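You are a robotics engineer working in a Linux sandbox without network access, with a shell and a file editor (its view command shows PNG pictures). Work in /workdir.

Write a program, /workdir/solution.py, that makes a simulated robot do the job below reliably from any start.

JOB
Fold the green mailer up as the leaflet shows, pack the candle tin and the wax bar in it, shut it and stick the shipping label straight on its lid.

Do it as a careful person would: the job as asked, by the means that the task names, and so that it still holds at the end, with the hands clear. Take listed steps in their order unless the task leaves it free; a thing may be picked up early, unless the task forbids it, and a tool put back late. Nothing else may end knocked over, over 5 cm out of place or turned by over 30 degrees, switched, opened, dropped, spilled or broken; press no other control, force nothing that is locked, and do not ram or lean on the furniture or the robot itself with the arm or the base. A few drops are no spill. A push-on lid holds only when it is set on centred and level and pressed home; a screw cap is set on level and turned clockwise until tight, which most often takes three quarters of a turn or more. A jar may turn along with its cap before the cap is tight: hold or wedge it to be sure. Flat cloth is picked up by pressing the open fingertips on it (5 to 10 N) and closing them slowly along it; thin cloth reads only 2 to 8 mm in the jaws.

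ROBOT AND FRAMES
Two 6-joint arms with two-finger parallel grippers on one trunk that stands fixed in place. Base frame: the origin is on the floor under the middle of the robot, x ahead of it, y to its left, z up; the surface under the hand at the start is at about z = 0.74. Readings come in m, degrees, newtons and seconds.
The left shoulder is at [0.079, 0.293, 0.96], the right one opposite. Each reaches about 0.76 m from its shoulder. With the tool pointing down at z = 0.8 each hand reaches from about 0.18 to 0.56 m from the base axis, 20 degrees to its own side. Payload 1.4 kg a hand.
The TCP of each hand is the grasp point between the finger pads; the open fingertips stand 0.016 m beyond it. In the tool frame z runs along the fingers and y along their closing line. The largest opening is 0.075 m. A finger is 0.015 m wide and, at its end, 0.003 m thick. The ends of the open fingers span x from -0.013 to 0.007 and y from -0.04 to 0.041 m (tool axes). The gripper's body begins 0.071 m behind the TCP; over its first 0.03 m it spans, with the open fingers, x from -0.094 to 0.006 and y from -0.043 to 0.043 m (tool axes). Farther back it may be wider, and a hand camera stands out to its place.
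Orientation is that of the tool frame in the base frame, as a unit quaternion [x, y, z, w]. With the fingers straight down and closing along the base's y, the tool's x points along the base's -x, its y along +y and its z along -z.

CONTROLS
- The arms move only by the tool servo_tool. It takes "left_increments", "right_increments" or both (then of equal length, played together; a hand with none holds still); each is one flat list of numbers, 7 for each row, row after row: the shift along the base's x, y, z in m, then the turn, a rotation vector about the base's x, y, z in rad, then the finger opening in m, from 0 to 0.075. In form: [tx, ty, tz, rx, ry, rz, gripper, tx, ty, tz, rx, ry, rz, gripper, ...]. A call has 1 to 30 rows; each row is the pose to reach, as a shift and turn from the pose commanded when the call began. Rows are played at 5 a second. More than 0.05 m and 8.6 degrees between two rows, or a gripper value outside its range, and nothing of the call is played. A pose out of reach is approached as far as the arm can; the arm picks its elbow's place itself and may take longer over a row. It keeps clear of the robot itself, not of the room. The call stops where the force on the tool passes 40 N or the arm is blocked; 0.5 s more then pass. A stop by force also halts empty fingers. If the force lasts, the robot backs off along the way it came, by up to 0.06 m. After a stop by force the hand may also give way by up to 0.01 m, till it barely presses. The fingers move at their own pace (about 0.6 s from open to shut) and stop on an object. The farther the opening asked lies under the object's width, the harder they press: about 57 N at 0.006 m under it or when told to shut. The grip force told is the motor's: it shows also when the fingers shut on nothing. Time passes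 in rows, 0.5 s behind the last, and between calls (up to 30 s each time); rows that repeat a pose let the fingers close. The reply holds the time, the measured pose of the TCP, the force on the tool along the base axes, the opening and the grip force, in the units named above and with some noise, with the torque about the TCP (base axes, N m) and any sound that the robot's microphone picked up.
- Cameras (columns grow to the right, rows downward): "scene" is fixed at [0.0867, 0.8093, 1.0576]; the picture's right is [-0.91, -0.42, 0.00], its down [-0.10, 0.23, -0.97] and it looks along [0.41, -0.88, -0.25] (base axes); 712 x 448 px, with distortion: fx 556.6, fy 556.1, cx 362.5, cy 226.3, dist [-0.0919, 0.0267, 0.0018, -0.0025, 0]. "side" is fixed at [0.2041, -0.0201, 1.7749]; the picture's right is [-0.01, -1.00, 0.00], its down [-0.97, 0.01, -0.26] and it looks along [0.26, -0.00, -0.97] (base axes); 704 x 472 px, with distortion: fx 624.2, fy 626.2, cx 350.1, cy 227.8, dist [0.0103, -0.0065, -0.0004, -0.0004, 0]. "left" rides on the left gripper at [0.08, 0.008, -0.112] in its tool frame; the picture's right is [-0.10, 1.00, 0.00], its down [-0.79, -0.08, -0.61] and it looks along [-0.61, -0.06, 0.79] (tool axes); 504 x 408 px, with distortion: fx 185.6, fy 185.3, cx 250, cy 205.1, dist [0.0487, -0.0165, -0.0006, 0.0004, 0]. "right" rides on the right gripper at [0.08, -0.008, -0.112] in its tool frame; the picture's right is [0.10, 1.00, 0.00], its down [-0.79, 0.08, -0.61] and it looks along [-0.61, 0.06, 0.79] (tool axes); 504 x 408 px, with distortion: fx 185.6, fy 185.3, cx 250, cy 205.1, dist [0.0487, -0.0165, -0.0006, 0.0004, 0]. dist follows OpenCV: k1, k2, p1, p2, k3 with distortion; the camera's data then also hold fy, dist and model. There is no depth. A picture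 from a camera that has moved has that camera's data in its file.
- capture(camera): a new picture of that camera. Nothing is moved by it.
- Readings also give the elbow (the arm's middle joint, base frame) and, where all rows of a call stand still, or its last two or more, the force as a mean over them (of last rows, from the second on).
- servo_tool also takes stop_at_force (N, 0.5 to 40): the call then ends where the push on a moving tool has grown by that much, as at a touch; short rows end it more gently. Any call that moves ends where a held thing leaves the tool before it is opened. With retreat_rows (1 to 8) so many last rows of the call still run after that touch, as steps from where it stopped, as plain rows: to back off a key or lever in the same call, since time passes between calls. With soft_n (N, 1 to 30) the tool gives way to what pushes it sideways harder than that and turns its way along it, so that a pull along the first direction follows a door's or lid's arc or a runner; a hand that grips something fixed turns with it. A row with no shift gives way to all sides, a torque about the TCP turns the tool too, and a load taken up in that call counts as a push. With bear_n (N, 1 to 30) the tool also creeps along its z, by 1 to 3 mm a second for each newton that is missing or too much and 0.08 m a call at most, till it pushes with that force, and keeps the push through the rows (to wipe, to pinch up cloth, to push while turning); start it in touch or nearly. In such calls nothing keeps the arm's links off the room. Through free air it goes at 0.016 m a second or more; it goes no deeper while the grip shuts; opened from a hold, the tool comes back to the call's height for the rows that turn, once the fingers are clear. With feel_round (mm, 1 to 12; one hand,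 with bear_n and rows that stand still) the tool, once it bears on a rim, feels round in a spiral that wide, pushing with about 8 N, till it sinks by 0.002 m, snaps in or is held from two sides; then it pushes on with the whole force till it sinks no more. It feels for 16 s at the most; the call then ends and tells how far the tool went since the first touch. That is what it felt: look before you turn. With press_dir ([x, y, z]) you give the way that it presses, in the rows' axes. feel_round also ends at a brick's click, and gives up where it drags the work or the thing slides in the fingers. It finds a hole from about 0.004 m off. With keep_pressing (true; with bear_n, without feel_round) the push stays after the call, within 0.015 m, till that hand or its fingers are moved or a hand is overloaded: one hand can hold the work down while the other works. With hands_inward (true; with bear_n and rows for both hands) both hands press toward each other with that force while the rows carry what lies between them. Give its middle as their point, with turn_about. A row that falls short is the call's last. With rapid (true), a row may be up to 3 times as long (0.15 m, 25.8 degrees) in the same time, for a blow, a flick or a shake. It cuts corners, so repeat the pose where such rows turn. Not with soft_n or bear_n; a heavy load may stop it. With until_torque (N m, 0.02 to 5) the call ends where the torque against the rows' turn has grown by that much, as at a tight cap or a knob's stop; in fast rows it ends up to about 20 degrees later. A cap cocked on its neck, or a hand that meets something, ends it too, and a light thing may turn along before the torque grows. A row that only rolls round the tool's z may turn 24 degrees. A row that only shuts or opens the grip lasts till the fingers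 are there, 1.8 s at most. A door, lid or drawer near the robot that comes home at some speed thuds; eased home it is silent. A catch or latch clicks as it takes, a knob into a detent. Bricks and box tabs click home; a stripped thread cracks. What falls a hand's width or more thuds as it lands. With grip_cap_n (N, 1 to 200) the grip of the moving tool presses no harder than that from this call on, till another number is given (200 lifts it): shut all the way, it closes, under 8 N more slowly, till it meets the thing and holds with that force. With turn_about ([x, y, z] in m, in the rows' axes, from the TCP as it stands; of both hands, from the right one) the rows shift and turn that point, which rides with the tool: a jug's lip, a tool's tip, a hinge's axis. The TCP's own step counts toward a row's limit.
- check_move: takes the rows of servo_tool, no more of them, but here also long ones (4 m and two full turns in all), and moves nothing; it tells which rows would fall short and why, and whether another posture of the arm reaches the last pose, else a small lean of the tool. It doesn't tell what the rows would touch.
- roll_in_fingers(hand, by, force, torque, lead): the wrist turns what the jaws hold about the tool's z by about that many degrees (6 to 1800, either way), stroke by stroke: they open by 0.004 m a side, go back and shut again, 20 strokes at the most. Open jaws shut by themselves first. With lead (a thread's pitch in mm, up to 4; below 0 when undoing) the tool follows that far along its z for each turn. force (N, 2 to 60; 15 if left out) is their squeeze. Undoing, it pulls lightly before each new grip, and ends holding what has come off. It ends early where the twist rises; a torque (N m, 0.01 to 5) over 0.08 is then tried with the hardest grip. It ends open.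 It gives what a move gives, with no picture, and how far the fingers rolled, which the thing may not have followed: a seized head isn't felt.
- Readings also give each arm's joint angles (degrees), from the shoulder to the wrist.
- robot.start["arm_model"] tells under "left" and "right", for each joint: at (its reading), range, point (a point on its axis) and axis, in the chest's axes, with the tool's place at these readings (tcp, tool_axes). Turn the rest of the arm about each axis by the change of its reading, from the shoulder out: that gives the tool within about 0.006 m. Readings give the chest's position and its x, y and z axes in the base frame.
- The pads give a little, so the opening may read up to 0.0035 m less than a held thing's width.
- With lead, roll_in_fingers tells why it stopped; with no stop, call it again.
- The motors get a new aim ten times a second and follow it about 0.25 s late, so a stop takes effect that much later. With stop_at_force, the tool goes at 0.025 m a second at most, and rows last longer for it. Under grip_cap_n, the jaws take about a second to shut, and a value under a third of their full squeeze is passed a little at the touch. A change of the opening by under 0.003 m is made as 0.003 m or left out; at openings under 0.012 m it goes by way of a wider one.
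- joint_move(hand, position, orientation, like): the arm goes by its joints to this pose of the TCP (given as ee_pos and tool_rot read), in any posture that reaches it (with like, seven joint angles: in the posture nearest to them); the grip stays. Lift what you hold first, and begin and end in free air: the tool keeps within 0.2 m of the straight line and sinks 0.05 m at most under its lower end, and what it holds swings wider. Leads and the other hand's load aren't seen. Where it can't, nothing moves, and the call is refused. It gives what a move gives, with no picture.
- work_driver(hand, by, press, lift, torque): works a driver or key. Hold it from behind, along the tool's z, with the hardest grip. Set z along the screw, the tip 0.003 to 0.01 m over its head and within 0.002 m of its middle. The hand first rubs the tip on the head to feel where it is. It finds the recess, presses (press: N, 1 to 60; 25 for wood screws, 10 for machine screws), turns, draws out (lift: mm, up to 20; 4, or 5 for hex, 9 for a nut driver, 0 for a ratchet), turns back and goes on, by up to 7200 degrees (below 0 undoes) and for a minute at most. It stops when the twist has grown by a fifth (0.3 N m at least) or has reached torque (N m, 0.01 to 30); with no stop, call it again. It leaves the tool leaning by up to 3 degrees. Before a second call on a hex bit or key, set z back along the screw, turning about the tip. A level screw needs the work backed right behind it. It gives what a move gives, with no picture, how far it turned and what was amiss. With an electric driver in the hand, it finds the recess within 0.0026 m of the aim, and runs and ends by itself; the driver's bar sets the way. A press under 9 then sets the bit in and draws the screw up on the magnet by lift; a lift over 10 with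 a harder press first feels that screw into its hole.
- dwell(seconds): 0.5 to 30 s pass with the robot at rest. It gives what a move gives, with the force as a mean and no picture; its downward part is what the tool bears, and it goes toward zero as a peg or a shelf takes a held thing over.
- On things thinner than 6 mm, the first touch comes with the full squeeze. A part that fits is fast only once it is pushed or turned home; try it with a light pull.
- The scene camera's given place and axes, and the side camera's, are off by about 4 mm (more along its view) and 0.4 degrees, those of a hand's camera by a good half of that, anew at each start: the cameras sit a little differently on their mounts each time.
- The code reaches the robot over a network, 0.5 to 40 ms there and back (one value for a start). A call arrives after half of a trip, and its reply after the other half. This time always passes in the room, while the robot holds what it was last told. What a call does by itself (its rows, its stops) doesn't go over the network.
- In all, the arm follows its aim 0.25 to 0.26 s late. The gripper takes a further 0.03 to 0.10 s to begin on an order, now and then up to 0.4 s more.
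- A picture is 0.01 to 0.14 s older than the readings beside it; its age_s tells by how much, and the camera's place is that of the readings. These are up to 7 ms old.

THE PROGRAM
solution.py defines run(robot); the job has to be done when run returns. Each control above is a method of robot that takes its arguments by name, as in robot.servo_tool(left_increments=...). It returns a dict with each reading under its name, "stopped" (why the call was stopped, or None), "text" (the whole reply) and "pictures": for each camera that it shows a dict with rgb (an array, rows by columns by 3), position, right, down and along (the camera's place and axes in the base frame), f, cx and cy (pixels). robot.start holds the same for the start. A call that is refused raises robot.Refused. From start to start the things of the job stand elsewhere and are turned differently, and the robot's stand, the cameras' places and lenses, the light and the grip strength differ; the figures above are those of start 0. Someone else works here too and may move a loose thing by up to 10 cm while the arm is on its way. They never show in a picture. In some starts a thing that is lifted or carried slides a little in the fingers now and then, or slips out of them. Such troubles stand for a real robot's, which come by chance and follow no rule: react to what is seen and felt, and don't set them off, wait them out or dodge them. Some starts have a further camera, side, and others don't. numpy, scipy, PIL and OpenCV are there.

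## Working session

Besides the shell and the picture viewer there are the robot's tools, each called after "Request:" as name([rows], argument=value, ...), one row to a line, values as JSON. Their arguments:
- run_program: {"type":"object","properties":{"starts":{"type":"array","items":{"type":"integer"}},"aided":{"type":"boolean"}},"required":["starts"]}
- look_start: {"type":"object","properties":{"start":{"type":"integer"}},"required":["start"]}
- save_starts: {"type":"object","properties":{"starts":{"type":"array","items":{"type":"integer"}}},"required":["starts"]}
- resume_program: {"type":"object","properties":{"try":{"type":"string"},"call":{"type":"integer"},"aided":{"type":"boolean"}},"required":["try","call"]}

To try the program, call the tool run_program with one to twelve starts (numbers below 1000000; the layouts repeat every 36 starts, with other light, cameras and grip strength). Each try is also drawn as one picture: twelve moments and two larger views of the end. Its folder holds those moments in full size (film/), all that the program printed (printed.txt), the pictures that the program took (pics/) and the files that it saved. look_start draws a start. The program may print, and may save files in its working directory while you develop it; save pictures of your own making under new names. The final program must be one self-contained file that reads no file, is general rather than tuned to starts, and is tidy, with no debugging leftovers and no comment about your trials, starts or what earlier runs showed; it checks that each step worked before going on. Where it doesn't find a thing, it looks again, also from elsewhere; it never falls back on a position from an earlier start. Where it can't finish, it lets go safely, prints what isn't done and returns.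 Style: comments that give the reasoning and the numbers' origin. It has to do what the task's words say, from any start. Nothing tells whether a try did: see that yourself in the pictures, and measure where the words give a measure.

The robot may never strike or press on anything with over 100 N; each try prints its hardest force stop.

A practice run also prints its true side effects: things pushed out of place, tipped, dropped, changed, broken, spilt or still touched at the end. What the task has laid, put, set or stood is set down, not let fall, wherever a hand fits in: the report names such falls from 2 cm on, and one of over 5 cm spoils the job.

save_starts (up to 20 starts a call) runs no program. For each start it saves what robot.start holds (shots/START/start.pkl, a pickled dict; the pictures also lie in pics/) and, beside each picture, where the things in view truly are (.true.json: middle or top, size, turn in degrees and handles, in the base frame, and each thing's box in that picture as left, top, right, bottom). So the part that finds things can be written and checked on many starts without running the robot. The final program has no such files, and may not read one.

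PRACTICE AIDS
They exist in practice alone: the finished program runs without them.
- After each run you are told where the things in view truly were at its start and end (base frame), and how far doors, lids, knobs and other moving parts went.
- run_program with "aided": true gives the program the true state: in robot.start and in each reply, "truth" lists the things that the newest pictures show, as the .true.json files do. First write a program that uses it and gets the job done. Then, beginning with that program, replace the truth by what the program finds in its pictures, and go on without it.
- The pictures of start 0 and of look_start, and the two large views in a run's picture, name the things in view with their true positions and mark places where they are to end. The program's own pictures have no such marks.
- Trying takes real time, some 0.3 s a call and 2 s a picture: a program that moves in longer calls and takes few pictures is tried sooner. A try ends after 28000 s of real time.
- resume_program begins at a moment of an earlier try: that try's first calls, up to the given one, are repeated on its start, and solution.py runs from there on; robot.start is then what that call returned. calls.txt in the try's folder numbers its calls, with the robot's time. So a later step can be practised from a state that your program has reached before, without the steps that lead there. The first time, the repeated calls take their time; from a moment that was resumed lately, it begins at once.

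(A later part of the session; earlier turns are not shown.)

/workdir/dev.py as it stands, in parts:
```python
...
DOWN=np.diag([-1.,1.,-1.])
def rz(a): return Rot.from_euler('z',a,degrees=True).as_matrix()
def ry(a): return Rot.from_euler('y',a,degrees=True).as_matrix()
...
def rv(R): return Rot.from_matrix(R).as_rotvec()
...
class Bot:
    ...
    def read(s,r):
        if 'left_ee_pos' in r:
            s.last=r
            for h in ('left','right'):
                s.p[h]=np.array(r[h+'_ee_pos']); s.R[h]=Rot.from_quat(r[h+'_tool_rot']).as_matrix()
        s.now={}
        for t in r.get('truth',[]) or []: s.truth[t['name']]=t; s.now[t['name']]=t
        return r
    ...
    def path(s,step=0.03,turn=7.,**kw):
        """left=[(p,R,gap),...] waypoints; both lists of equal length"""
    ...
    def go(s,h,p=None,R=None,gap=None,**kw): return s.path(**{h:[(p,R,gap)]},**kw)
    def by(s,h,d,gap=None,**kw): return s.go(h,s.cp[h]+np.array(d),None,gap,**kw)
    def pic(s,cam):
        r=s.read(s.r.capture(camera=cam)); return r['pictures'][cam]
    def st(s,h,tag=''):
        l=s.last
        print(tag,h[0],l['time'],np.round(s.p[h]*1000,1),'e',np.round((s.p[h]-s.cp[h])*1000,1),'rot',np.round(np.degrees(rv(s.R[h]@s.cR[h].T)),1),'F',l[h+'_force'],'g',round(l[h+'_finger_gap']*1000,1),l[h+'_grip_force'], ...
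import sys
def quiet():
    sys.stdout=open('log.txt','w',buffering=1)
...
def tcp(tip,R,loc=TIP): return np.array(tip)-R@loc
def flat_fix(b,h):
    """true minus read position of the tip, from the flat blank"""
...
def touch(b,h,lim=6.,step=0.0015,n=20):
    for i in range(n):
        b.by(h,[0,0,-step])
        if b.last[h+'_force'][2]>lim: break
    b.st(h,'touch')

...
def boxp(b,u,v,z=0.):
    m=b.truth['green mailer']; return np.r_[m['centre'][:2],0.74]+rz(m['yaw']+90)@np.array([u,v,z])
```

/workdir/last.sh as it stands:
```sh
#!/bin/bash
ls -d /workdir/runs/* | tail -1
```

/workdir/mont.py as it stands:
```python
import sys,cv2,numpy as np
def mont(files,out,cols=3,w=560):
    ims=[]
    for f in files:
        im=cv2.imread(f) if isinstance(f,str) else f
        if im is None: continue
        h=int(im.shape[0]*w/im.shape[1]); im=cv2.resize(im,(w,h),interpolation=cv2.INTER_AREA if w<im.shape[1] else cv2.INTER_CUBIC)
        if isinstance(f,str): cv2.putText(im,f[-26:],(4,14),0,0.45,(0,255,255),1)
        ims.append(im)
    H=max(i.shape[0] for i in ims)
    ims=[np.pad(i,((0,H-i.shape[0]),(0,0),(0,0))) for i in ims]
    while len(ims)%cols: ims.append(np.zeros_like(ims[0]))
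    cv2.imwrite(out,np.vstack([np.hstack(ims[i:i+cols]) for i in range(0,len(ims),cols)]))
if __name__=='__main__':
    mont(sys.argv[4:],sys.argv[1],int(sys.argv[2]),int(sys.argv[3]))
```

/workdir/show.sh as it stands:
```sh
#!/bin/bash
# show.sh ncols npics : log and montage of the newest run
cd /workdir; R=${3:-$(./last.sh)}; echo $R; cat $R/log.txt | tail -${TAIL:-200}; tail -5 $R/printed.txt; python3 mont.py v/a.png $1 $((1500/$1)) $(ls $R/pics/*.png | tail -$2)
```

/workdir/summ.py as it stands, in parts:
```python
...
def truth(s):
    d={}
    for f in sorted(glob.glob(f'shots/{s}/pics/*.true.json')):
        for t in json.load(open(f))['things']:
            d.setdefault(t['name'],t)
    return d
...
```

Request:
run_program(starts=[20], aided=true)

```text
start 20: the program ran to its end; ended at 76 s after 40 calls; force stops 0; side effects: none; picture: runs/015_start20/film.png
truly, at the start (base frame, m): green mailer middle [0.415, 0.004, 0.741], turned -95.0 degrees; candle tin middle [0.532, 0.243, 0.75], turned -123.0 degrees; green mailer inside top [0.419, 0.003, 0.743], turned -95.0 degrees; wax bar middle [0.627, 0.405, 0.749], turned 169.0 degrees; shipping label middle [0.454, -0.318, 0.815], turned -105.0 degrees; green mailer right front ear middle [0.329, -0.1, 0.741], turned to -0.0 degrees (shut 90.0, open 0.0); green mailer right outer wall middle [0.404, -0.121, 0.741], turned to -0.0 degrees (shut 90.0, open 0.0); green mailer right wall top middle [0.401, -0.156, 0.741], turned to -0.0 degrees (shut 90.0, open 0.0); green mailer right inner wall middle [0.399, -0.19, 0.741], turned to -0.0 degrees (shut 90.0, open 0.0); green mailer front wall middle [0.337, 0.01, 0.741], turned to -0.0 degrees (shut 90.0, open 0.0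); green mailer left front ear middle [0.348, 0.12, 0.741], turned to -0.0 degrees (shut 90.0, open 0.0); green mailer left inner wall middle [0.431, 0.197, 0.741], turned to -0.0 degrees (shut 90.0, open 0.0); green mailer left wall top middle [0.428, 0.163, 0.741], turned to -0.0 degrees (shut 90.0, open 0.0); green mailer right back ear middle [0.482, -0.113, 0.741], turned to 0.0 degrees (shut 90.0, open 0.0); green mailer left outer wall middle [0.425, 0.128, 0.741], turned to -0.0 degrees (shut 90.0, open 0.0); green mailer back wall middle [0.493, -0.003, 0.741], turned to -0.0 degrees (shut 90.0, open 0.0)
truly, at the end (base frame, m): green mailer middle [0.415, 0.004, 0.741], turned -95.0 degrees; candle tin middle [0.532, 0.243, 0.75], turned -123.0 degrees; green mailer inside top [0.419, 0.003, 0.743], turned -95.0 degrees; wax bar middle [0.627, 0.405, 0.749], turned 169.0 degrees; shipping label middle [0.454, -0.318, 0.815], turned -105.0 degrees; green mailer front wall middle [0.337, 0.01, 0.741], turned to -0.0 degrees (shut 90.0, open 0.0); green mailer right outer wall middle [0.404, -0.121, 0.741], turned to -0.0 degrees (shut 90.0, open 0.0); green mailer right front ear middle [0.329, -0.1, 0.741], turned to -0.0 degrees (shut 90.0, open 0.0); green mailer right wall top middle [0.401, -0.156, 0.741], turned to -0.0 degrees (shut 90.0, open 0.0); green mailer back wall middle [0.493, -0.003, 0.741], turned to -0.0 degrees (shut 90.0, open 0.0); green mailer right back ear middle [0.482, -0.113, 0.741], turned to 0.0 degrees (shut 90.0, open 0.0); green mailer right inner wall middle [0.399, -0.19, 0.741], turned to -0.0 degrees (shut 90.0, open 0.0); green mailer left front ear middle [0.348, 0.12, 0.741], turned to -0.0 degrees (shut 90.0, open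 0.0); green mailer left outer wall middle [0.425, 0.128, 0.741], turned to -0.0 degrees (shut 90.0, open 0.0); green mailer lid middle [0.569, -0.009, 0.741], turned to -0.0 degrees (shut 90.0, open 0.0); green mailer right lid wing middle [0.559, -0.114, 0.741], turned to 0.0 degrees (shut 90.0, open 0.0)
truly, parts that move: green mailer right front ear turns from 90 (shut) to 0 (open) degrees: -0 at the start, -0 to -0 on the way, -0 at the end; green mailer right outer wall turns from 90 (shut) to 0 (open) degrees: -0 at the start, -0 to -0 on the way, -0 at the end; green mailer right wall top turns from 90 (shut) to 0 (open) degrees: -0 at the start, -0 to -0 on the way, -0 at the end; green mailer right inner wall turns from 90 (shut) to 0 (open) degrees: -0 at the start, -0 to -0 on the way, -0 at the end; green mailer front wall turns from 90 (shut) to 0 (open) degrees: -0 at the start, -0 to -0 on the way, -0 at the end; green mailer left front ear turns from 90 (shut) to 0 (open) degrees: -0 at the start, -0 to -0 on the way, -0 at the end; green mailer left inner wall turns from 90 (shut) to 0 (open) degrees: -0 at the start, -0 to -0 on the way, -0 at the end; green mailer left wall top turns from 90 (shut) to 0 (open) degrees: -0 at the start, -0 to -0 on the way, -0 at the end
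```

```bash
cd /workdir; ./show.sh 3 6
```

```text
/workdir/runs/015_start20
fix right 188 0.13 [ 2.7461 -5.3958 -3.5372] [-2.4435  0.9723  0.529 ]
EXTRA {'right hand out of reach, approached as far as the arm can': "row 2 (row 2: the arm would meet the robot's body; short by 0.029 m and 0.0 degrees)"}
in r 7.9 [315.3 -38.5 780.1] e [ 0.8 -5.9 31.1] rot [-0.2 -0.4 -0.6] F [-0.5, -2.0, 3.0] g 40.0 0.1  |415 4 741 y-95 t0
45 r 11.1 [325.3 -35.8 813.6] e [ 1.3 -2.7 28.3] rot [ 0.4 -0.6 -0.5] F [0.1, 0.5, -0.9] g 5.0 0.1  |415 4 741 y-95 t0
shut r 12.0 [325.6 -35.9 813.3] e [ 1.6 -2.8 28. ] rot [ 0.5 -0.3 -0.5] F [-0.7, 0.6, -0.8] g 0.0 40.5  |415 4 741 y-95 t0
push45 r 13.8 [324.9 -35.5 813.1] e [ 1.9 -2.5 28.8] rot [ 0.3 -0.4 -0.3] F [-0.3, 0.2, -2.3] g 0.0 40.7  |415 4 741 y-95 t0
   open r 14.9 [324.4 -35.1 813.1] e [ 1.4 -2.1 28.8] rot [ 0.3 -0.2 -0.1] F [-1.1, -3.5, 0.3] g 69.8 0.1  |415 4 741 y-95 t0
push60 r 17.7 [338.3 -36.1 821.6] e [ 3.9 -2.1 28.5] rot [ 0.5 -1.2 -0.7] F [-0.2, 0.1, -2.5] g 0.0 38.7  |415 4 741 y-95 t0
   open r 18.8 [336.3 -36.7 821.8] e [ 1.9 -2.7 28.7] rot [ 0.2 -0.3 -0.6] F [-1.6, -0.8, -1.2] g 69.8 0.1  |415 4 741 y-95 t0
push75 r 21.9 [352.6 -36.6 829.4] e [ 4.8 -1.4 30.8] rot [ 0.6 -1.5 -1. ] F [-3.1, -2.4, 0.6] g 0.0 40.2  |415 4 741 y-95 t0
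   open r 23.4 [350.9 -36.9 827.9] e [ 3.1 -1.7 29.3] rot [ 0.5 -1.1 -0.7] F [1.7, 2.8, 0.1] g 69.8 0.2  |415 4 741 y-95 t0
push90 r 26.2 [366.6 -39.  830.9] e [ 4.5 -2.6 30.4] rot [ 0.4 -1.2 -0.7] F [-3.8, -3.2, 0.8] g 0.0 41.3  |415 4 741 y-95 t0
   open r 28.3 [365.1 -39.  831.9] e [ 3.  -2.6 31.4] rot [ 0.3 -0.8 -0.5] F [0.7, 0.6, -0.5] g 69.8 0.1  |415 4 741 y-95 t0
push105 r 31.1 [382.  -40.  827.4] e [ 5.6 -2.3 28.8] rot [ 0.2 -1.3 -0.8] F [-5.5, -3.5, -0.1] g 0.0 38.4  |415 4 741 y-95 t0
   open r 33.1 [380.6 -39.8 828.8] e [ 4.2 -2.1 30.2] rot [ 0.2 -1.  -0.5] F [-3.8, -3.5, -0.1] g 69.8 0.1  |415 4 741 y-95 t0
EXTRA {'right hand out of reach, approached as far as the arm can': 'row 5 (row 5: joint 4 at its end (1 is at the shoulder); short by 0.006 m and 5.0 degrees)'}
push120 r 35.9 [385.1 -42.  825.3] e [-4.6 -3.2 32.2] rot [-0.8 -8.4 -0.3] F [-6.9, -4.8, 0.3] g 0.0 38.8  |415 4 741 y-95 t0
   open r 37.5 [384.9 -41.7 825.8] e [-4.8 -2.9 32.7] rot [-0.8 -8.6 -0.3] F [0.1, 0.7, -0.4] g 70.2 0.1  |415 4 741 y-95 t0
EXTRA {'right hand out of reach, approached as far as the arm can': 'row 2 (row 2: joint 4 at its end (1 is at the shoulder); short by 0.003 m and 4.0 degrees)'}
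push135 r 39.5 [384.4 -41.8 825.4] e [-16.8  -2.   41.1] rot [ -2.2 -23.4  -0.2] F [1.6, 1.5, 1.6] g 0.0 35.7  |415 4 741 y-95 t0
   open r 40.6 [383.3 -43.  824.2] e [-17.9  -3.2  39.9] rot [ -2.4 -23.2  -0.2] F [2.8, 2.7, -0.4] g 69.8 0.0  |415 4 741 y-95 t0
EXTRA {'right hand out of reach, approached as far as the arm can': 'row 1 (row 1: joint 4 at its end (1 is at the shoulder); short by 0.024 m and 0.0 degrees)'}
free r 44.0 [386.1 -41.4 826. ] e [-50.3   1.5   6.4] rot [ -1.9 -23.8  -0.4] F [3.6, 2.5, 0.4] g 70.2 0.0  |415 4 741 y-95 t0
wait r 54.5 [386.1 -41.6 826.1] e [-50.3   1.3   6.5] rot [ -1.9 -23.8  -0.4] F [0.7, 0.5, 1.2] g 70.2 0.0  |415 4 741 y-95 t0
wait r 65.0 [386.1 -41.7 826.2] e [-50.3   1.2   6.6] rot [ -2.  -23.7  -0.4] F [1.0, 1.4, 0.7] g 70.2 0.1  |415 4 741 y-95 t0
wait r 75.5 [386.  -41.6 826.2] e [-50.4   1.3   6.6] rot [ -2.  -23.7  -0.4] F [-0.3, -0.1, -1.0] g 70.2 0.0  |415 4 741 y-95 t0
back r 75.5 [386.  -41.6 826.2] e [-50.4   1.3   6.6] rot [ -2.  -23.7  -0.4] F [-0.3, -0.1, -1.0] g 70.2 0.0  |415 4 741 y-95 t0
```

View /workdir/v/a.png

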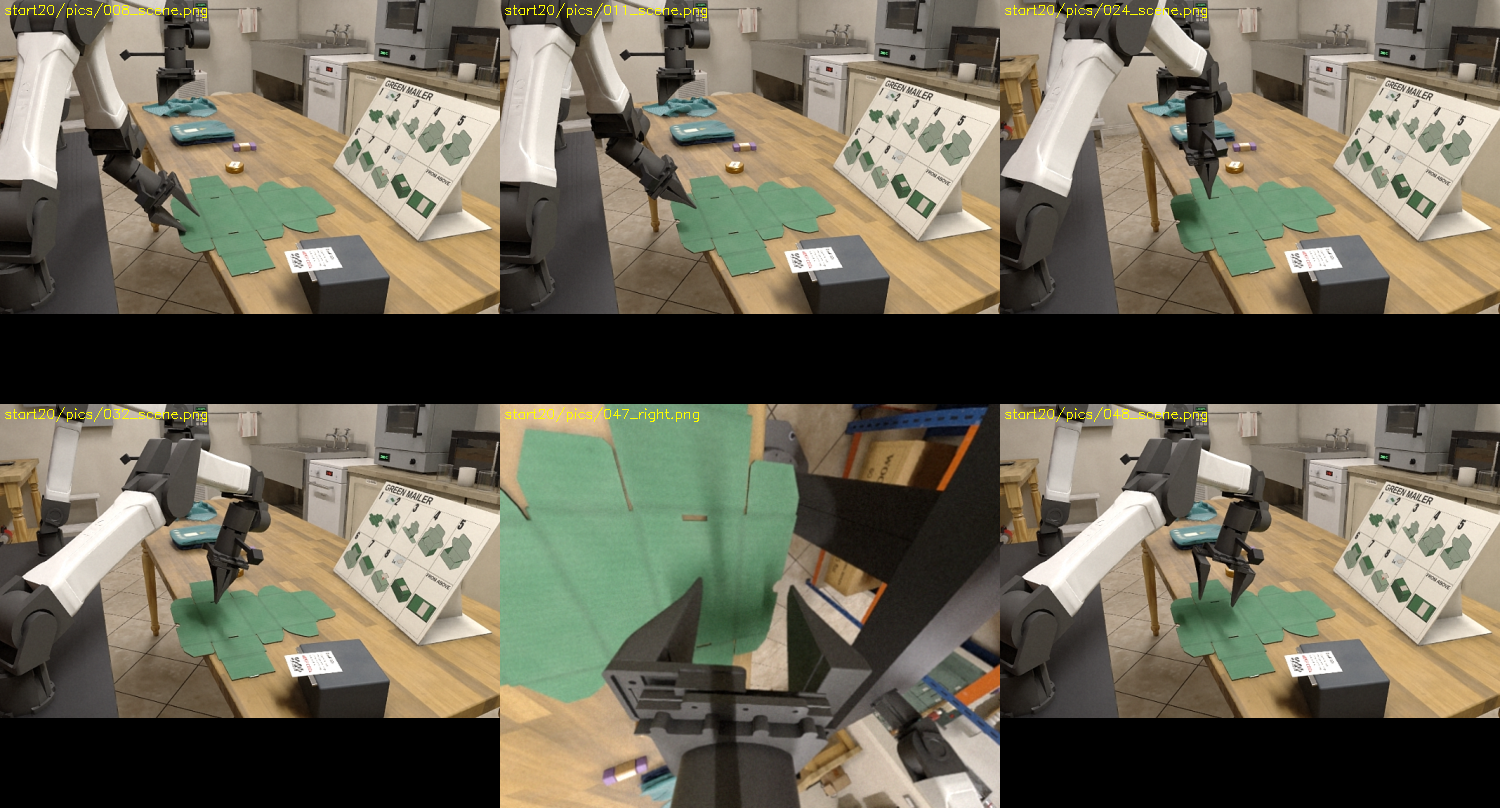

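```bash
cd /workdir
cat > solution.py <<'E'
import sys; sys.path.insert(0,'/workdir')
from dev import *
def run(robot):
    quiet()
    b=Bot(robot); h='right'
    b.path(left=[([0.2,0.55,1.0],rz(60)@DOWN,0.07)],right=[([0.35,-0.15,0.9],rz(45)@DOWN,0.07)])
    def chk(poses):
        rows=[]
        for p,R in poses: rows+=[float(x) for x in (*(np.array(p)-b.cp[h]),*rv(R@b.cR[h].T),0.05)]
        r=robot.check_move(right_increments=rows); print({k:v for k,v in r.items() if k!='truth'})
    R=ry(-45)@rz(90)@DOWN
    chk([([x,-0.04,0.75],R) for x in np.arange(0.36,0.2,-0.02)])
    R=ry(-25)@rz(90)@DOWN
    chk([([x,-0.04,0.75],R) for x in np.arange(0.30,0.1,-0.02)]+[([0.4,0,0.8],R)])
E
```

```text
(no output)
```

Request:
run_program(starts=[20])

```text
start 20: the program ran to its end; ended at 3 s after 3 calls; force stops 0; side effects: none; picture: runs/016_start20/film.png
truly, at the start (base frame, m): green mailer middle [0.415, 0.004, 0.741], turned -95.0 degrees; candle tin middle [0.532, 0.243, 0.75], turned -123.0 degrees; green mailer inside top [0.419, 0.003, 0.743], turned -95.0 degrees; wax bar middle [0.627, 0.405, 0.749], turned 169.0 degrees; shipping label middle [0.454, -0.318, 0.815], turned -105.0 degrees; green mailer right front ear middle [0.329, -0.1, 0.741], turned to -0.0 degrees (shut 90.0, open 0.0); green mailer right outer wall middle [0.404, -0.121, 0.741], turned to -0.0 degrees (shut 90.0, open 0.0); green mailer right wall top middle [0.401, -0.156, 0.741], turned to -0.0 degrees (shut 90.0, open 0.0); green mailer right inner wall middle [0.399, -0.19, 0.741], turned to -0.0 degrees (shut 90.0, open 0.0); green mailer front wall middle [0.337, 0.01, 0.741], turned to -0.0 degrees (shut 90.0, open 0.0); green mailer left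 front ear middle [0.348, 0.12, 0.741], turned to -0.0 degrees (shut 90.0, open 0.0); green mailer left inner wall middle [0.431, 0.197, 0.741], turned to -0.0 degrees (shut 90.0, open 0.0); green mailer left wall top middle [0.428, 0.163, 0.741], turned to -0.0 degrees (shut 90.0, open 0.0); green mailer right back ear middle [0.482, -0.113, 0.741], turned to 0.0 degrees (shut 90.0, open 0.0); green mailer left outer wall middle [0.425, 0.128, 0.741], turned to -0.0 degrees (shut 90.0, open 0.0); green mailer back wall middle [0.493, -0.003, 0.741], turned to -0.0 degrees (shut 90.0, open 0.0)
truly, at the end (base frame, m): green mailer middle [0.415, 0.004, 0.741], turned -95.0 degrees; candle tin middle [0.532, 0.243, 0.75], turned -123.0 degrees; green mailer inside top [0.419, 0.003, 0.743], turned -95.0 degrees; wax bar middle [0.627, 0.405, 0.749], turned 169.0 degrees; shipping label middle [0.454, -0.318, 0.815], turned -105.0 degrees; green mailer right wall top middle [0.401, -0.156, 0.741], turned to -0.0 degrees (shut 90.0, open 0.0); green mailer right front ear middle [0.329, -0.1, 0.741], turned to -0.0 degrees (shut 90.0, open 0.0); green mailer right outer wall middle [0.404, -0.121, 0.741], turned to -0.0 degrees (shut 90.0, open 0.0); green mailer right inner wall middle [0.399, -0.19, 0.741], turned to -0.0 degrees (shut 90.0, open 0.0); green mailer right back ear middle [0.482, -0.113, 0.741], turned to 0.0 degrees (shut 90.0, open 0.0); green mailer front wall middle [0.337, 0.01, 0.741], turned to -0.0 degrees (shut 90.0, open 0.0); green mailer back wall middle [0.493, -0.003, 0.741], turned to -0.0 degrees (shut 90.0, open 0.0); label feeder middle [0.496, -0.329, 0.777], turned -105.0 degrees; green mailer right lid wing middle [0.559, -0.114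, 0.741], turned to 0.0 degrees (shut 90.0, open 0.0); green mailer lid middle [0.569, -0.009, 0.741], turned to -0.0 degrees (shut 90.0, open 0.0); green mailer left front ear middle [0.348, 0.12, 0.741], turned to -0.0 degrees (shut 90.0, open 0.0)
truly, parts that move: green mailer right front ear turns from 90 (shut) to 0 (open) degrees: -0 at the start, -0 to -0 on the way, -0 at the end; green mailer right outer wall turns from 90 (shut) to 0 (open) degrees: -0 at the start, -0 to -0 on the way, -0 at the end; green mailer right wall top turns from 90 (shut) to 0 (open) degrees: -0 at the start, -0 to -0 on the way, -0 at the end; green mailer right inner wall turns from 90 (shut) to 0 (open) degrees: -0 at the start, -0 to -0 on the way, -0 at the end; green mailer front wall turns from 90 (shut) to 0 (open) degrees: -0 at the start, -0 to -0 on the way, -0 at the end; green mailer left front ear turns from 90 (shut) to 0 (open) degrees: -0 at the start, -0 to -0 on the way, -0 at the end; green mailer left inner wall turns from 90 (shut) to 0 (open) degrees: -0 at the start, -0 to -0 on the way, -0 at the end; green mailer left wall top turns from 90 (shut) to 0 (open) degrees: -0 at the start, -0 to -0 on the way, -0 at the end
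```

```bash
cd /workdir; cat $(./last.sh)/log.txt
```

```text
{'stopped': None, 'text': "right hand would fall short: row 4, 5, 6, 7, 8 (row 4: the arm would meet the robot's body; short by 0.011 m and 0.0 degrees; no clear posture reaches the last pose from here)", 'right hand would fall short': "row 4, 5, 6, 7, 8 (row 4: the arm would meet the robot's body; short by 0.011 m and 0.0 degrees; no clear posture reaches the last pose from here)", 'pictures': {}}
{'stopped': None, 'text': "right hand would fall short: row 4, 5, 6, 7, 8, 9, 10, 11 (row 4: the arm would meet the robot's body; short by 0.005 m and 0.0 degrees; another posture of the arm reaches the last pose)", 'right hand would fall short': "row 4, 5, 6, 7, 8, 9, 10, 11 (row 4: the arm would meet the robot's body; short by 0.005 m and 0.0 degrees; another posture of the arm reaches the last pose)", 'pictures': {}}
```

```bash
cd /workdir; cat > solution.py <<'E'
import sys; sys.path.insert(0,'/workdir')
from dev import *
def run(robot):
    quiet()
    b=Bot(robot); h='right'
    m=b.truth['green mailer']; Y=rz(m['yaw']+90); C=boxp(b,-0.046,-0.03,0.0015)
    def RR(t): return Y@ry(t-90)@rz(90)@DOWN
    L=0.0635; D=0.024; T=55
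    def pose(t,tt,G,dr=0):
        R=RR(tt); loc=np.array([0,G/2,0.016-D])
        if R[0,1]>0: loc[1]*=-1
        e=C+Y@ry(t)@np.array([-L-dr,0,-0.0015])
        return (e-R@loc-d,R,G)
    d=np.zeros(3)
    b.path(left=[([0.35,0.33,0.95],DOWN,0.003)],right=[(boxp(b,-0.10,-0.13,0.15),rz(60)@DOWN,0.07)])
    p,R,G=pose(0,T,0.06)
    b.go(h,p+[-0.025,0,0.06],R,G)
    d=flat_fix(b,h)
    p,R,G=pose(0,T,0.06)
    b.go(h,p+[-0.025,0,-0.003]); b.go(h,p+[-0.004,0,-0.003],step=0.01); b.st(h,'in')
    b.pic('scene')
    b.path(right=[pose(t,T,max(0.004,0.008+D*np.tan(np.radians(T-t)))) for t in np.linspace(5,T,12)]); b.st(h,'45')
    b.go(h,gap=0.0); b.st(h,'shut')
    b.pic('scene')
    prev=T
    for a in (T,75,90,105):
        b.path(right=[pose(t,t,0.003)[:2]+(0.0,) for t in np.linspace(prev,a,6)]); b.st(h,'push%d'%a)
        if a in (90,105): b.pic('scene')
        c=b.cp[h].copy()
        b.go(h,c+b.cR[h][:,1]*0.0,gap=0.07); b.st(h,'   open')
        b.go(h,c,gap=0.0); prev=a
    for i in range(1,4):
        b.go(h,c+[0.012*i,0,-0.005*i],gap=0.0,step=0.004); b.st(h,'more')
    b.go(h,gap=0.07); b.by(h,[0,0,0.05]); b.st(h,'free')
    for i in range(3):
        b.read(robot.dwell(seconds=10)); b.st(h,'wait')
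    b.pic(h);b.pic('scene');b.st(h,'back')
E
```

```text
(no output)
```

Request:
run_program(starts=[20], aided=true)

```text
start 20: the program ran to its end; ended at 69 s after 34 calls; force stops 0; side effects: none; picture: runs/017_start20/film.png
truly, at the start (base frame, m): green mailer middle [0.415, 0.004, 0.741], turned -95.0 degrees; candle tin middle [0.532, 0.243, 0.75], turned -123.0 degrees; green mailer inside top [0.419, 0.003, 0.743], turned -95.0 degrees; wax bar middle [0.627, 0.405, 0.749], turned 169.0 degrees; shipping label middle [0.454, -0.318, 0.815], turned -105.0 degrees; green mailer right front ear middle [0.329, -0.1, 0.741], turned to -0.0 degrees (shut 90.0, open 0.0); green mailer right outer wall middle [0.404, -0.121, 0.741], turned to -0.0 degrees (shut 90.0, open 0.0); green mailer right wall top middle [0.401, -0.156, 0.741], turned to -0.0 degrees (shut 90.0, open 0.0); green mailer right inner wall middle [0.399, -0.19, 0.741], turned to -0.0 degrees (shut 90.0, open 0.0); green mailer front wall middle [0.337, 0.01, 0.741], turned to -0.0 degrees (shut 90.0, open 0.0); green mailer left front ear middle [0.348, 0.12, 0.741], turned to -0.0 degrees (shut 90.0, open 0.0); green mailer left inner wall middle [0.431, 0.197, 0.741], turned to -0.0 degrees (shut 90.0, open 0.0); green mailer left wall top middle [0.428, 0.163, 0.741], turned to -0.0 degrees (shut 90.0, open 0.0); green mailer right back ear middle [0.482, -0.113, 0.741], turned to 0.0 degrees (shut 90.0, open 0.0); green mailer left outer wall middle [0.425, 0.128, 0.741], turned to -0.0 degrees (shut 90.0, open 0.0); green mailer back wall middle [0.493, -0.003, 0.741], turned to -0.0 degrees (shut 90.0, open 0.0)
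truly, at the end (base frame, m): green mailer middle [0.447, 0.007, 0.742], turned -92.0 degrees; candle tin middle [0.532, 0.243, 0.75], turned -123.0 degrees; green mailer inside top [0.451, 0.006, 0.743], turned -92.0 degrees; wax bar middle [0.627, 0.405, 0.749], turned 169.0 degrees; shipping label middle [0.454, -0.318, 0.815], turned -105.0 degrees; green mailer front wall middle [0.372, 0.01, 0.754], turned to 23.9 degrees (shut 90.0, open 0.0); green mailer right front ear middle [0.368, -0.1, 0.754], turned to -0.0 degrees (shut 90.0, open 0.0); green mailer back wall middle [0.525, 0.003, 0.742], turned to 0.2 degrees (shut 90.0, open 0.0); green mailer right outer wall middle [0.441, -0.118, 0.742], turned to 0.0 degrees (shut 90.0, open 0.0); green mailer right back ear middle [0.518, -0.107, 0.742], turned to 0.0 degrees (shut 90.0, open 0.0); green mailer right wall top middle [0.44, -0.153, 0.742], turned to -0.0 degrees (shut 90.0, open 0.0); green mailer left front ear middle [0.378, 0.12, 0.754], turned to -0.0 degrees (shut 90.0, open 0.0); green mailer left outer wall middle [0.452, 0.131, 0.742], turned to 0.0 degrees (shut 90.0, open 0.0); green mailer left back ear middle [0.528, 0.113, 0.742], turned to 0.0 degrees (shut 90.0, open 0.0); green mailer right inner wall middle [0.438, -0.187, 0.742], turned to -0.0 degrees (shut 90.0, open 0.0); green mailer lid middle [0.601, 0.0, 0.742], turned to 0.4 degrees (shut 90.0, open 0.0)
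truly, parts that move: green mailer right front ear turns from 90 (shut) to 0 (open) degrees: -0 at the start, -0 to -0 on the way, -0 at the end; green mailer right outer wall turns from 90 (shut) to 0 (open) degrees: -0 at the start, -0 to 0.2 on the way, 0 at the end; green mailer right wall top turns from 90 (shut) to 0 (open) degrees: -0 at the start, -0 to -0 on the way, -0 at the end; green mailer right inner wall turns from 90 (shut) to 0 (open) degrees: -0 at the start, -0 to -0 on the way, -0 at the end; green mailer front wall turns from 90 (shut) to 0 (open) degrees: -0 at the start, -0 to 49.1 on the way, 23.9 at the end; green mailer left front ear turns from 90 (shut) to 0 (open) degrees: -0 at the start, -0 to -0 on the way, -0 at the end; green mailer left inner wall turns from 90 (shut) to 0 (open) degrees: -0 at the start, -0 to -0 on the way, -0 at the end; green mailer left wall top turns from 90 (shut) to 0 (open) degrees: -0 at the start, -0 to -0 on the way, -0 at the end
```

```bash
cd /workdir; ./show.sh 3 6
```

```text
/workdir/runs/017_start20
fix right 188 0.12 [ 1.9517 -5.705  -3.5359] [-2.0994  1.12    0.7197]
in r 7.5 [324.9 -14.8 751.3] e [-1.5 -1.6  0.1] rot [ 0.   0.2 -0.4] F [-2.4, -2.1, 2.5] g 60.1 0.0  |415 4 741 y-95 t0
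STOP stopped in row 12 (right hand): the held thing left the tool; the comm
45 r 10.9 [337.6 -13.9 793.1] e [0. 0. 0.] rot [0. 0. 0.] F [-1.9, -0.6, 0.6] g 6.5 14.3  B=4.8 F=37.4 |431 6 746 y-94 t5
shut r 12.0 [339.9 -14.4 795.3] e [ 2.3 -0.5  2.2] rot [-0.1 -1.  -0.4] F [-1.1, -1.4, 1.0] g 2.5 52.5  B=2.9 F=49.1 Lout=0.2 Rout=0.2 |427 7 744 y-93 t3
push55 r 13.7 [338.9 -13.3 794.6] e [6.  0.1 4.1] rot [ 0.  -2.3 -0.7] F [0.1, 0.3, -0.9] g 2.5 53.2  B=2.8 F=49.1 Lout=0.2 Rout=0.2 |427 6 744 y-93 t3
   open r 14.8 [333.8 -14.2 790.3] e [ 0.9 -0.8 -0.2] rot [-0.  -0.3 -0.3] F [0.5, 1.9, -1.6] g 70.2 0.1  B=0.2 F=23.9 |445 7 742 y-93 t0
push75 r 17.7 [353.8 -12.7 800.6] e [3.5 2.2 2. ] rot [ 0.7 -1.8 -0.7] F [-2.5, -4.5, 0.8] g 0.0 40.9  B=0.2 F=23.9 |447 7 742 y-92 t0
   open r 19.4 [351.3 -13.8 799.6] e [1.  1.1 1. ] rot [ 0.5 -1.3 -0.5] F [1.1, 1.9, -0.3] g 69.8 0.1  B=0.2 F=23.9 |447 7 742 y-92 t0
push90 r 22.4 [367.8 -14.4 802. ] e [3.2 1.8 1.5] rot [ 0.3 -1.3 -0.7] F [-5.0, -3.8, -0.6] g 0.0 40.4  B=0.2 F=23.9 |447 7 742 y-92 t0
   open r 24.0 [366.3 -15.8 802. ] e [1.7 0.4 1.5] rot [ 0.1 -1.  -0.8] F [1.4, 2.3, 0.1] g 70.2 0.0  B=0.2 F=23.9 |447 7 742 y-92 t0
push105 r 27.0 [384.1 -15.  799. ] e [5.2 2.4 0.4] rot [ 0.2 -1.6 -0.8] F [-4.1, -4.1, 1.5] g 0.0 36.6  B=0.2 F=23.9 |447 7 742 y-92 t0
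   open r 29.2 [382.4 -15.6 799.6] e [3.5 1.8 1. ] rot [ 0.3 -1.1 -0.8] F [-0.6, 1.6, -1.0] g 69.8 0.1  B=0.2 F=23.9 |447 7 742 y-92 t0
more r 31.7 [392.5 -16.1 794.8] e [1.6 1.3 1.2] rot [ 0.1 -0.8 -0.6] F [-7.5, -5.3, 1.9] g 0.0 40.7  B=0.2 F=23.9 |447 7 742 y-92 t0
more r 33.0 [404.3 -16.1 788.9] e [1.4 1.3 0.3] rot [ 0.3 -0.6 -0.6] F [-6.9, -4.7, 0.4] g 0.0 40.7  B=0.2 F=23.9 |447 7 742 y-92 t0
more r 34.3 [417.3 -15.5 784.4] e [2.4 1.9 0.8] rot [ 0.5 -0.7 -0.6] F [-5.8, -4.3, 0.4] g 0.0 40.4  B=0.2 F=23.9 lid=0.4 |447 7 742 y-92 t0
EXTRA {'right hand out of reach, approached as far as the arm can': 'row 1 (row 1: joint 4 at its end (1 is at the shoulder); short by 0.009 m and 0.0 degrees)'}
free r 37.0 [422.  -11.8 794.2] e [  7.1   5.6 -39.4] rot [ 1.5 -2.1 -0.5] F [-0.3, 0.5, -2.7] g 70.2 0.1  B=0.2 F=23.9 lid=0.4 |447 7 742 y-92 t0
wait r 47.5 [423.1 -10.7 795.6] e [  8.2   6.7 -38. ] rot [ 1.8 -2.2 -0.6] F [-0.1, 0.2, -1.8] g 70.2 0.1  B=0.2 F=23.9 lid=0.4 |447 7 742 y-92 t0
wait r 58.0 [423.3 -10.6 796. ] e [  8.4   6.8 -37.6] rot [ 1.8 -2.4 -0.6] F [-0.5, 0.1, -0.3] g 70.2 0.2  B=0.2 F=23.9 lid=0.4 |447 7 742 y-92 t0
wait r 68.5 [423.6 -10.5 796.4] e [  8.7   6.9 -37.2] rot [ 2.  -2.4 -0.5] F [0.2, 0.7, -2.2] g 70.2 0.0  B=0.2 F=23.9 lid=0.4 |447 7 742 y-92 t0
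back r 68.5 [423.6 -10.5 796.4] e [  8.7   6.9 -37.2] rot [ 2.  -2.4 -0.5] F [0.2, 0.7, -2.2] g 70.2 0.0  B=0.2 F=23.9 lid=0.4 |447 7 742 y-92 t0
```

View /workdir/v/a.png

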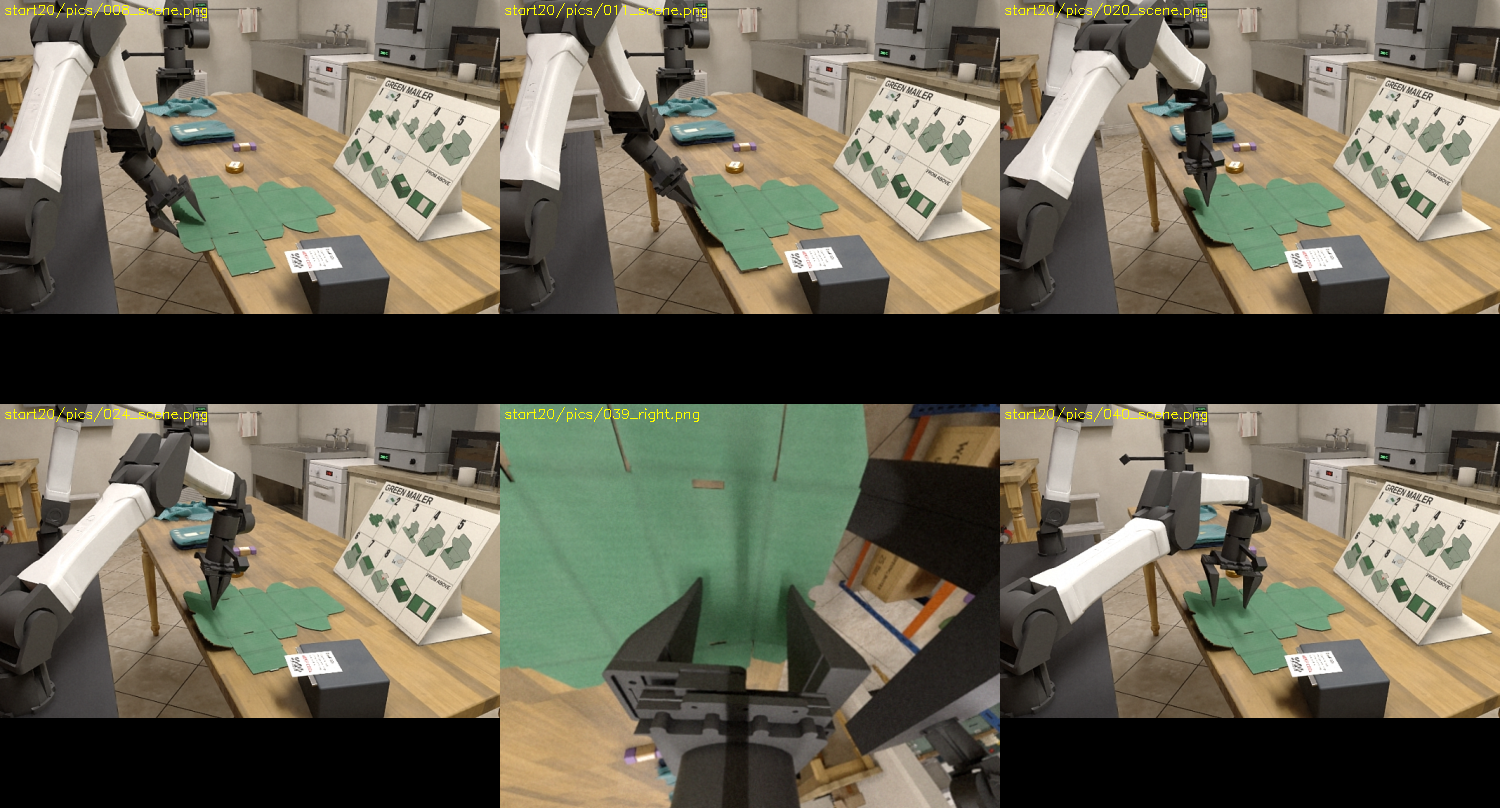

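```bash
cd /workdir; head -12 runs/017_start20/calls.txt | cut -c1-100; sed -i "s/'F',l\[h+'_force'\],'g'/'F',l[h+'_force'],'T',l[h+'_torque'],'g'/" dev.py; cat > solution.py <<'E'
import sys; sys.path.insert(0,'/workdir')
from dev import *
def run(robot):
    quiet()
    b=Bot(robot); h='right'
    b.pic('scene'); b.read(robot.dwell(seconds=0.5)); b.st(h,'start')
    Y=rz(-3); C=boxp(b,-0.046,-0.03,0.0015)-[0.002,-0.0057,-0.0035]
    def RR(t): return Y@ry(t-90)@rz(90)@DOWN
    def pose(t,g=0.0):
        R=RR(t); return (C-R[:,2]*0.0555,R,g)
    b.path(right=[pose(t) for t in np.linspace(55,108,14)]); b.st(h,'push')
    b.read(robot.dwell(seconds=2)); b.st(h,'dw')
    for t in (103,98,93,88,83,78):
        b.path(right=[pose(t)]); b.st(h,'back%d'%t)
    b.pic('scene')
    b.go(h,gap=0.05); b.st(h,'   open')
    b.by(h,[0,0,0.05]); b.st(h,'free')
    b.pic(h);b.pic('scene');b.st(h,'back')
E
```

```text
1 2.4 s servo_tool
2 4.3 s servo_tool
3 5.3 s dwell
4 5.3 s capture
5 6.3 s servo_tool
6 7.5 s servo_tool
7 7.5 s capture
8 10.9 s servo_tool
9 12.0 s servo_tool
10 12.0 s capture
11 13.7 s servo_tool
12 14.8 s servo_tool
```

Request:
resume_program(try="017_start20", call=11, aided=true)

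```text
start 20: the program ran to its end; ended at 27 s after 15 calls; force stops 0; side effects: none; picture: runs/018_start20/film.png
truly, at the start (base frame, m): green mailer middle [0.415, 0.004, 0.741], turned -95.0 degrees; candle tin middle [0.532, 0.243, 0.75], turned -123.0 degrees; green mailer inside top [0.419, 0.003, 0.743], turned -95.0 degrees; wax bar middle [0.627, 0.405, 0.749], turned 169.0 degrees; shipping label middle [0.454, -0.318, 0.815], turned -105.0 degrees; green mailer right front ear middle [0.329, -0.1, 0.741], turned to -0.0 degrees (shut 90.0, open 0.0); green mailer right outer wall middle [0.404, -0.121, 0.741], turned to -0.0 degrees (shut 90.0, open 0.0); green mailer right wall top middle [0.401, -0.156, 0.741], turned to -0.0 degrees (shut 90.0, open 0.0); green mailer right inner wall middle [0.399, -0.19, 0.741], turned to -0.0 degrees (shut 90.0, open 0.0); green mailer front wall middle [0.337, 0.01, 0.741], turned to -0.0 degrees (shut 90.0, open 0.0); green mailer left front ear middle [0.348, 0.12, 0.741], turned to -0.0 degrees (shut 90.0, open 0.0); green mailer left inner wall middle [0.431, 0.197, 0.741], turned to -0.0 degrees (shut 90.0, open 0.0); green mailer left wall top middle [0.428, 0.163, 0.741], turned to -0.0 degrees (shut 90.0, open 0.0); green mailer right back ear middle [0.482, -0.113, 0.741], turned to 0.0 degrees (shut 90.0, open 0.0); green mailer left outer wall middle [0.425, 0.128, 0.741], turned to -0.0 degrees (shut 90.0, open 0.0); green mailer back wall middle [0.493, -0.003, 0.741], turned to -0.0 degrees (shut 90.0, open 0.0)
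truly, at the end (base frame, m): green mailer middle [0.424, 0.007, 0.742], turned -92.0 degrees; candle tin middle [0.532, 0.243, 0.75], turned -123.0 degrees; green mailer inside top [0.428, 0.007, 0.743], turned -92.0 degrees; wax bar middle [0.627, 0.405, 0.749], turned 169.0 degrees; shipping label middle [0.454, -0.318, 0.815], turned -105.0 degrees; green mailer front wall middle [0.361, 0.009, 0.769], turned to 59.2 degrees (shut 90.0, open 0.0); green mailer right front ear middle [0.359, -0.101, 0.768], turned to -0.0 degrees (shut 90.0, open 0.0); green mailer right outer wall middle [0.42, -0.118, 0.742], turned to 0.2 degrees (shut 90.0, open 0.0); green mailer left front ear middle [0.365, 0.119, 0.768], turned to -0.0 degrees (shut 90.0, open 0.0); green mailer back wall middle [0.502, 0.005, 0.742], turned to 0.2 degrees (shut 90.0, open 0.0); green mailer right wall top middle [0.419, -0.153, 0.742], turned to -0.0 degrees (shut 90.0, open 0.0); green mailer right back ear middle [0.497, -0.105, 0.742], turned to 0.8 degrees (shut 90.0, open 0.0); green mailer left outer wall middle [0.427, 0.132, 0.742], turned to 0.0 degrees (shut 90.0, open 0.0); green mailer right inner wall middle [0.418, -0.187, 0.742], turned to -0.0 degrees (shut 90.0, open 0.0); green mailer left back ear middle [0.503, 0.115, 0.742], turned to 0.0 degrees (shut 90.0, open 0.0); green mailer left wall top middle [0.428, 0.167, 0.742], turned to -0.0 degrees (shut 90.0, open 0.0)
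truly, parts that move: green mailer right front ear turns from 90 (shut) to 0 (open) degrees: -0 at the start, -0 to -0 on the way, -0 at the end; green mailer right outer wall turns from 90 (shut) to 0 (open) degrees: -0 at the start, -0 to 0.7 on the way, 0.2 at the end; green mailer right wall top turns from 90 (shut) to 0 (open) degrees: -0 at the start, -0 to -0 on the way, -0 at the end; green mailer right inner wall turns from 90 (shut) to 0 (open) degrees: -0 at the start, -0 to -0 on the way, -0 at the end; green mailer front wall turns from 90 (shut) to 0 (open) degrees: -0 at the start, -0 to 107.8 on the way, 59.2 at the end; green mailer left front ear turns from 90 (shut) to 0 (open) degrees: -0 at the start, -0 to -0 on the way, -0 at the end; green mailer left inner wall turns from 90 (shut) to 0 (open) degrees: -0 at the start, -0 to -0 on the way, -0 at the end; green mailer left wall top turns from 90 (shut) to 0 (open) degrees: -0 at the start, -0 to -0 on the way, -0 at the end
```

```bash
cd /workdir; ./show.sh 3 3
```

```text
/workdir/runs/018_start20
start r 14.8 [338.8 -13.4 794.8] e [-0.1  0.   0.1] rot [0. 0. 0.] F [0.7, 0.3, 0.2] T [0.0, -0.29, -0.03] g 2.5 53.2  B=2.8 F=49.1 Lout=0.2 Rout=0.2 |427 6 744 y-93 t3
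push r 18.3 [396.1 -20.3 797. ] e [ 1.5 -3.6 -0.8] rot [-0.9 -0.2  0.4] F [-7.2, -5.9, 5.9] T [-0.26, -0.32, 0.07] g 2.5 53.1  F=107.4 Lout=0.2 Rbe=0.8 Rout=0.7 |431 7 742 y-92 t0
dw r 20.8 [396.5 -19.9 796.9] e [ 1.9 -3.2 -0.9] rot [-0.6 -0.2  0.4] F [-7.4, -7.1, 5.7] T [-0.07, -0.49, 0.08] g 2.5 53.2  F=107.8 Lout=0.2 Rbe=0.8 Rout=0.7 |431 8 741 y-92 t0
back103 r 21.5 [378.5 -22.  797.8] e [-11.5  -5.5  -1.3] rot [-0.6  3.9  1. ] F [3.6, 2.5, 3.6] T [-0.12, -0.03, 0.11] g 2.5 53.2  F=106.8 Rbe=0.8 Rout=0.5 |414 5 741 y-92 t0
back98 r 22.2 [374.2 -21.4 799.1] e [-11.   -5.1  -0.9] rot [-0.4  4.   1.1] F [3.8, 2.3, 4.9] T [-0.03, 0.01, 0.11] g 2.5 52.3  F=102.3 Rbe=0.8 Rout=0.5 |413 5 741 y-92 t0
back93 r 22.9 [369.8 -20.8 799.7] e [-10.6  -4.8  -0.7] rot [-0.3  4.   1. ] F [3.5, 3.1, 5.8] T [0.26, 0.0, 0.04] g 2.5 53.0  F=97.4 Rbe=0.8 Rout=0.5 |413 5 741 y-92 t0
back88 r 23.7 [365.  -20.2 800. ] e [-10.6  -4.4  -0.5] rot [-0.6  4.   0.9] F [1.9, 1.2, 6.8] T [0.48, -0.03, 0.04] g 2.5 53.1  F=92.7 Rbe=0.8 Rout=0.5 |413 5 741 y-92 t0
back83 r 24.4 [360.  -20.1 800.3] e [-10.7  -4.6   0.2] rot [-0.4  3.9  0.8] F [0.0, -0.1, 9.3] T [0.44, 0.04, 0.02] g 2.5 52.8  F=87.6 Rbe=0.8 Rout=0.5 |413 5 741 y-92 t0
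back78 r 25.1 [355.2 -20.1 799.9] e [-10.8  -4.9   0.6] rot [-0.6  3.7  0.5] F [-1.0, 1.3, 11.9] T [0.49, 0.01, -0.02] g 2.5 52.7  F=82.3 Rbe=0.8 Rout=0.5 |413 5 741 y-92 t0
   open r 26.2 [358.6 -15.9 796.5] e [-7.4 -0.7 -2.8] rot [0.4 2.5 0.5] F [-0.5, 1.4, 1.7] T [-0.03, 0.07, -0.02] g 50.0 0.0  F=59.3 Rbe=0.8 Rout=0.3 |417 5 742 y-91 t0
free r 27.1 [361.5 -12.4 841.4] e [-4.5  2.8 -7.9] rot [1.2 1.8 0.5] F [-0.3, 0.0, -1.4] T [0.03, 0.01, -0.05] g 50.0 0.0  B=0.2 F=59.2 Rbe=0.8 Rout=0.2 |424 7 742 y-92 t0
back r 27.1 [361.5 -12.4 841.4] e [-4.5  2.8 -7.9] rot [1.2 1.8 0.5] F [-0.3, 0.0, -1.4] T [0.03, 0.01, -0.05] g 50.0 0.0  B=0.2 F=59.2 Rbe=0.8 Rout=0.2 |424 7 742 y-92 t0
```

```bash
cd /workdir
tail -3 runs/018_start20/calls.txt; cat > solution.py <<'E'
import sys; sys.path.insert(0,'/workdir')
from dev import *
def run(robot):
    quiet()
    b=Bot(robot); h='right'
    b.pic('scene'); b.pic('side'); b.read(robot.dwell(seconds=0.5)); b.st(h,'start')
    RL=rz(-90)@DOWN
    RR=ry(-10)@rz(45)@DOWN
    d=np.array([0.002,-0.0057,-0.0035])
    b.path(left=[(boxp(b,0.0,0.16,0.08),RL,0.07)],right=[(boxp(b,-0.13,-0.03,0.12),RR,0.0)])
    b.go('left',tcp(boxp(b,0.0,0.15,0.004),RL))
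    touch(b,'left',20)
    def P(t,r=0.05): t=np.radians(t); return tcp(boxp(b,-0.046-r*np.cos(t)-0.006*np.sin(t),0.03,0.0015+r*np.sin(t)-0.003*np.cos(t)),RR)-d
    b.go(h,P(35,0.075)+[-0.01,0,0.04]); b.go(h,P(30,0.07)); b.go(h,P(45))
    prev=45
    for a in (70,90,110,130,145,160,170,178):
        b.path(right=[(P(t),) for t in np.linspace(prev,a,4)[1:]]); b.st(h,'push%d'%a); prev=a
        if b.last['right_force'][2]>25: break
    b.pic('scene')
    b.by(h,[-0.01,0,0.07],step=0.01); b.st(h,'free')
    b.pic(h);b.pic('scene');b.st(h,'back')
E
```

```text
24 27.1 s servo_tool
25 27.1 s capture
26 27.2 s capture
```

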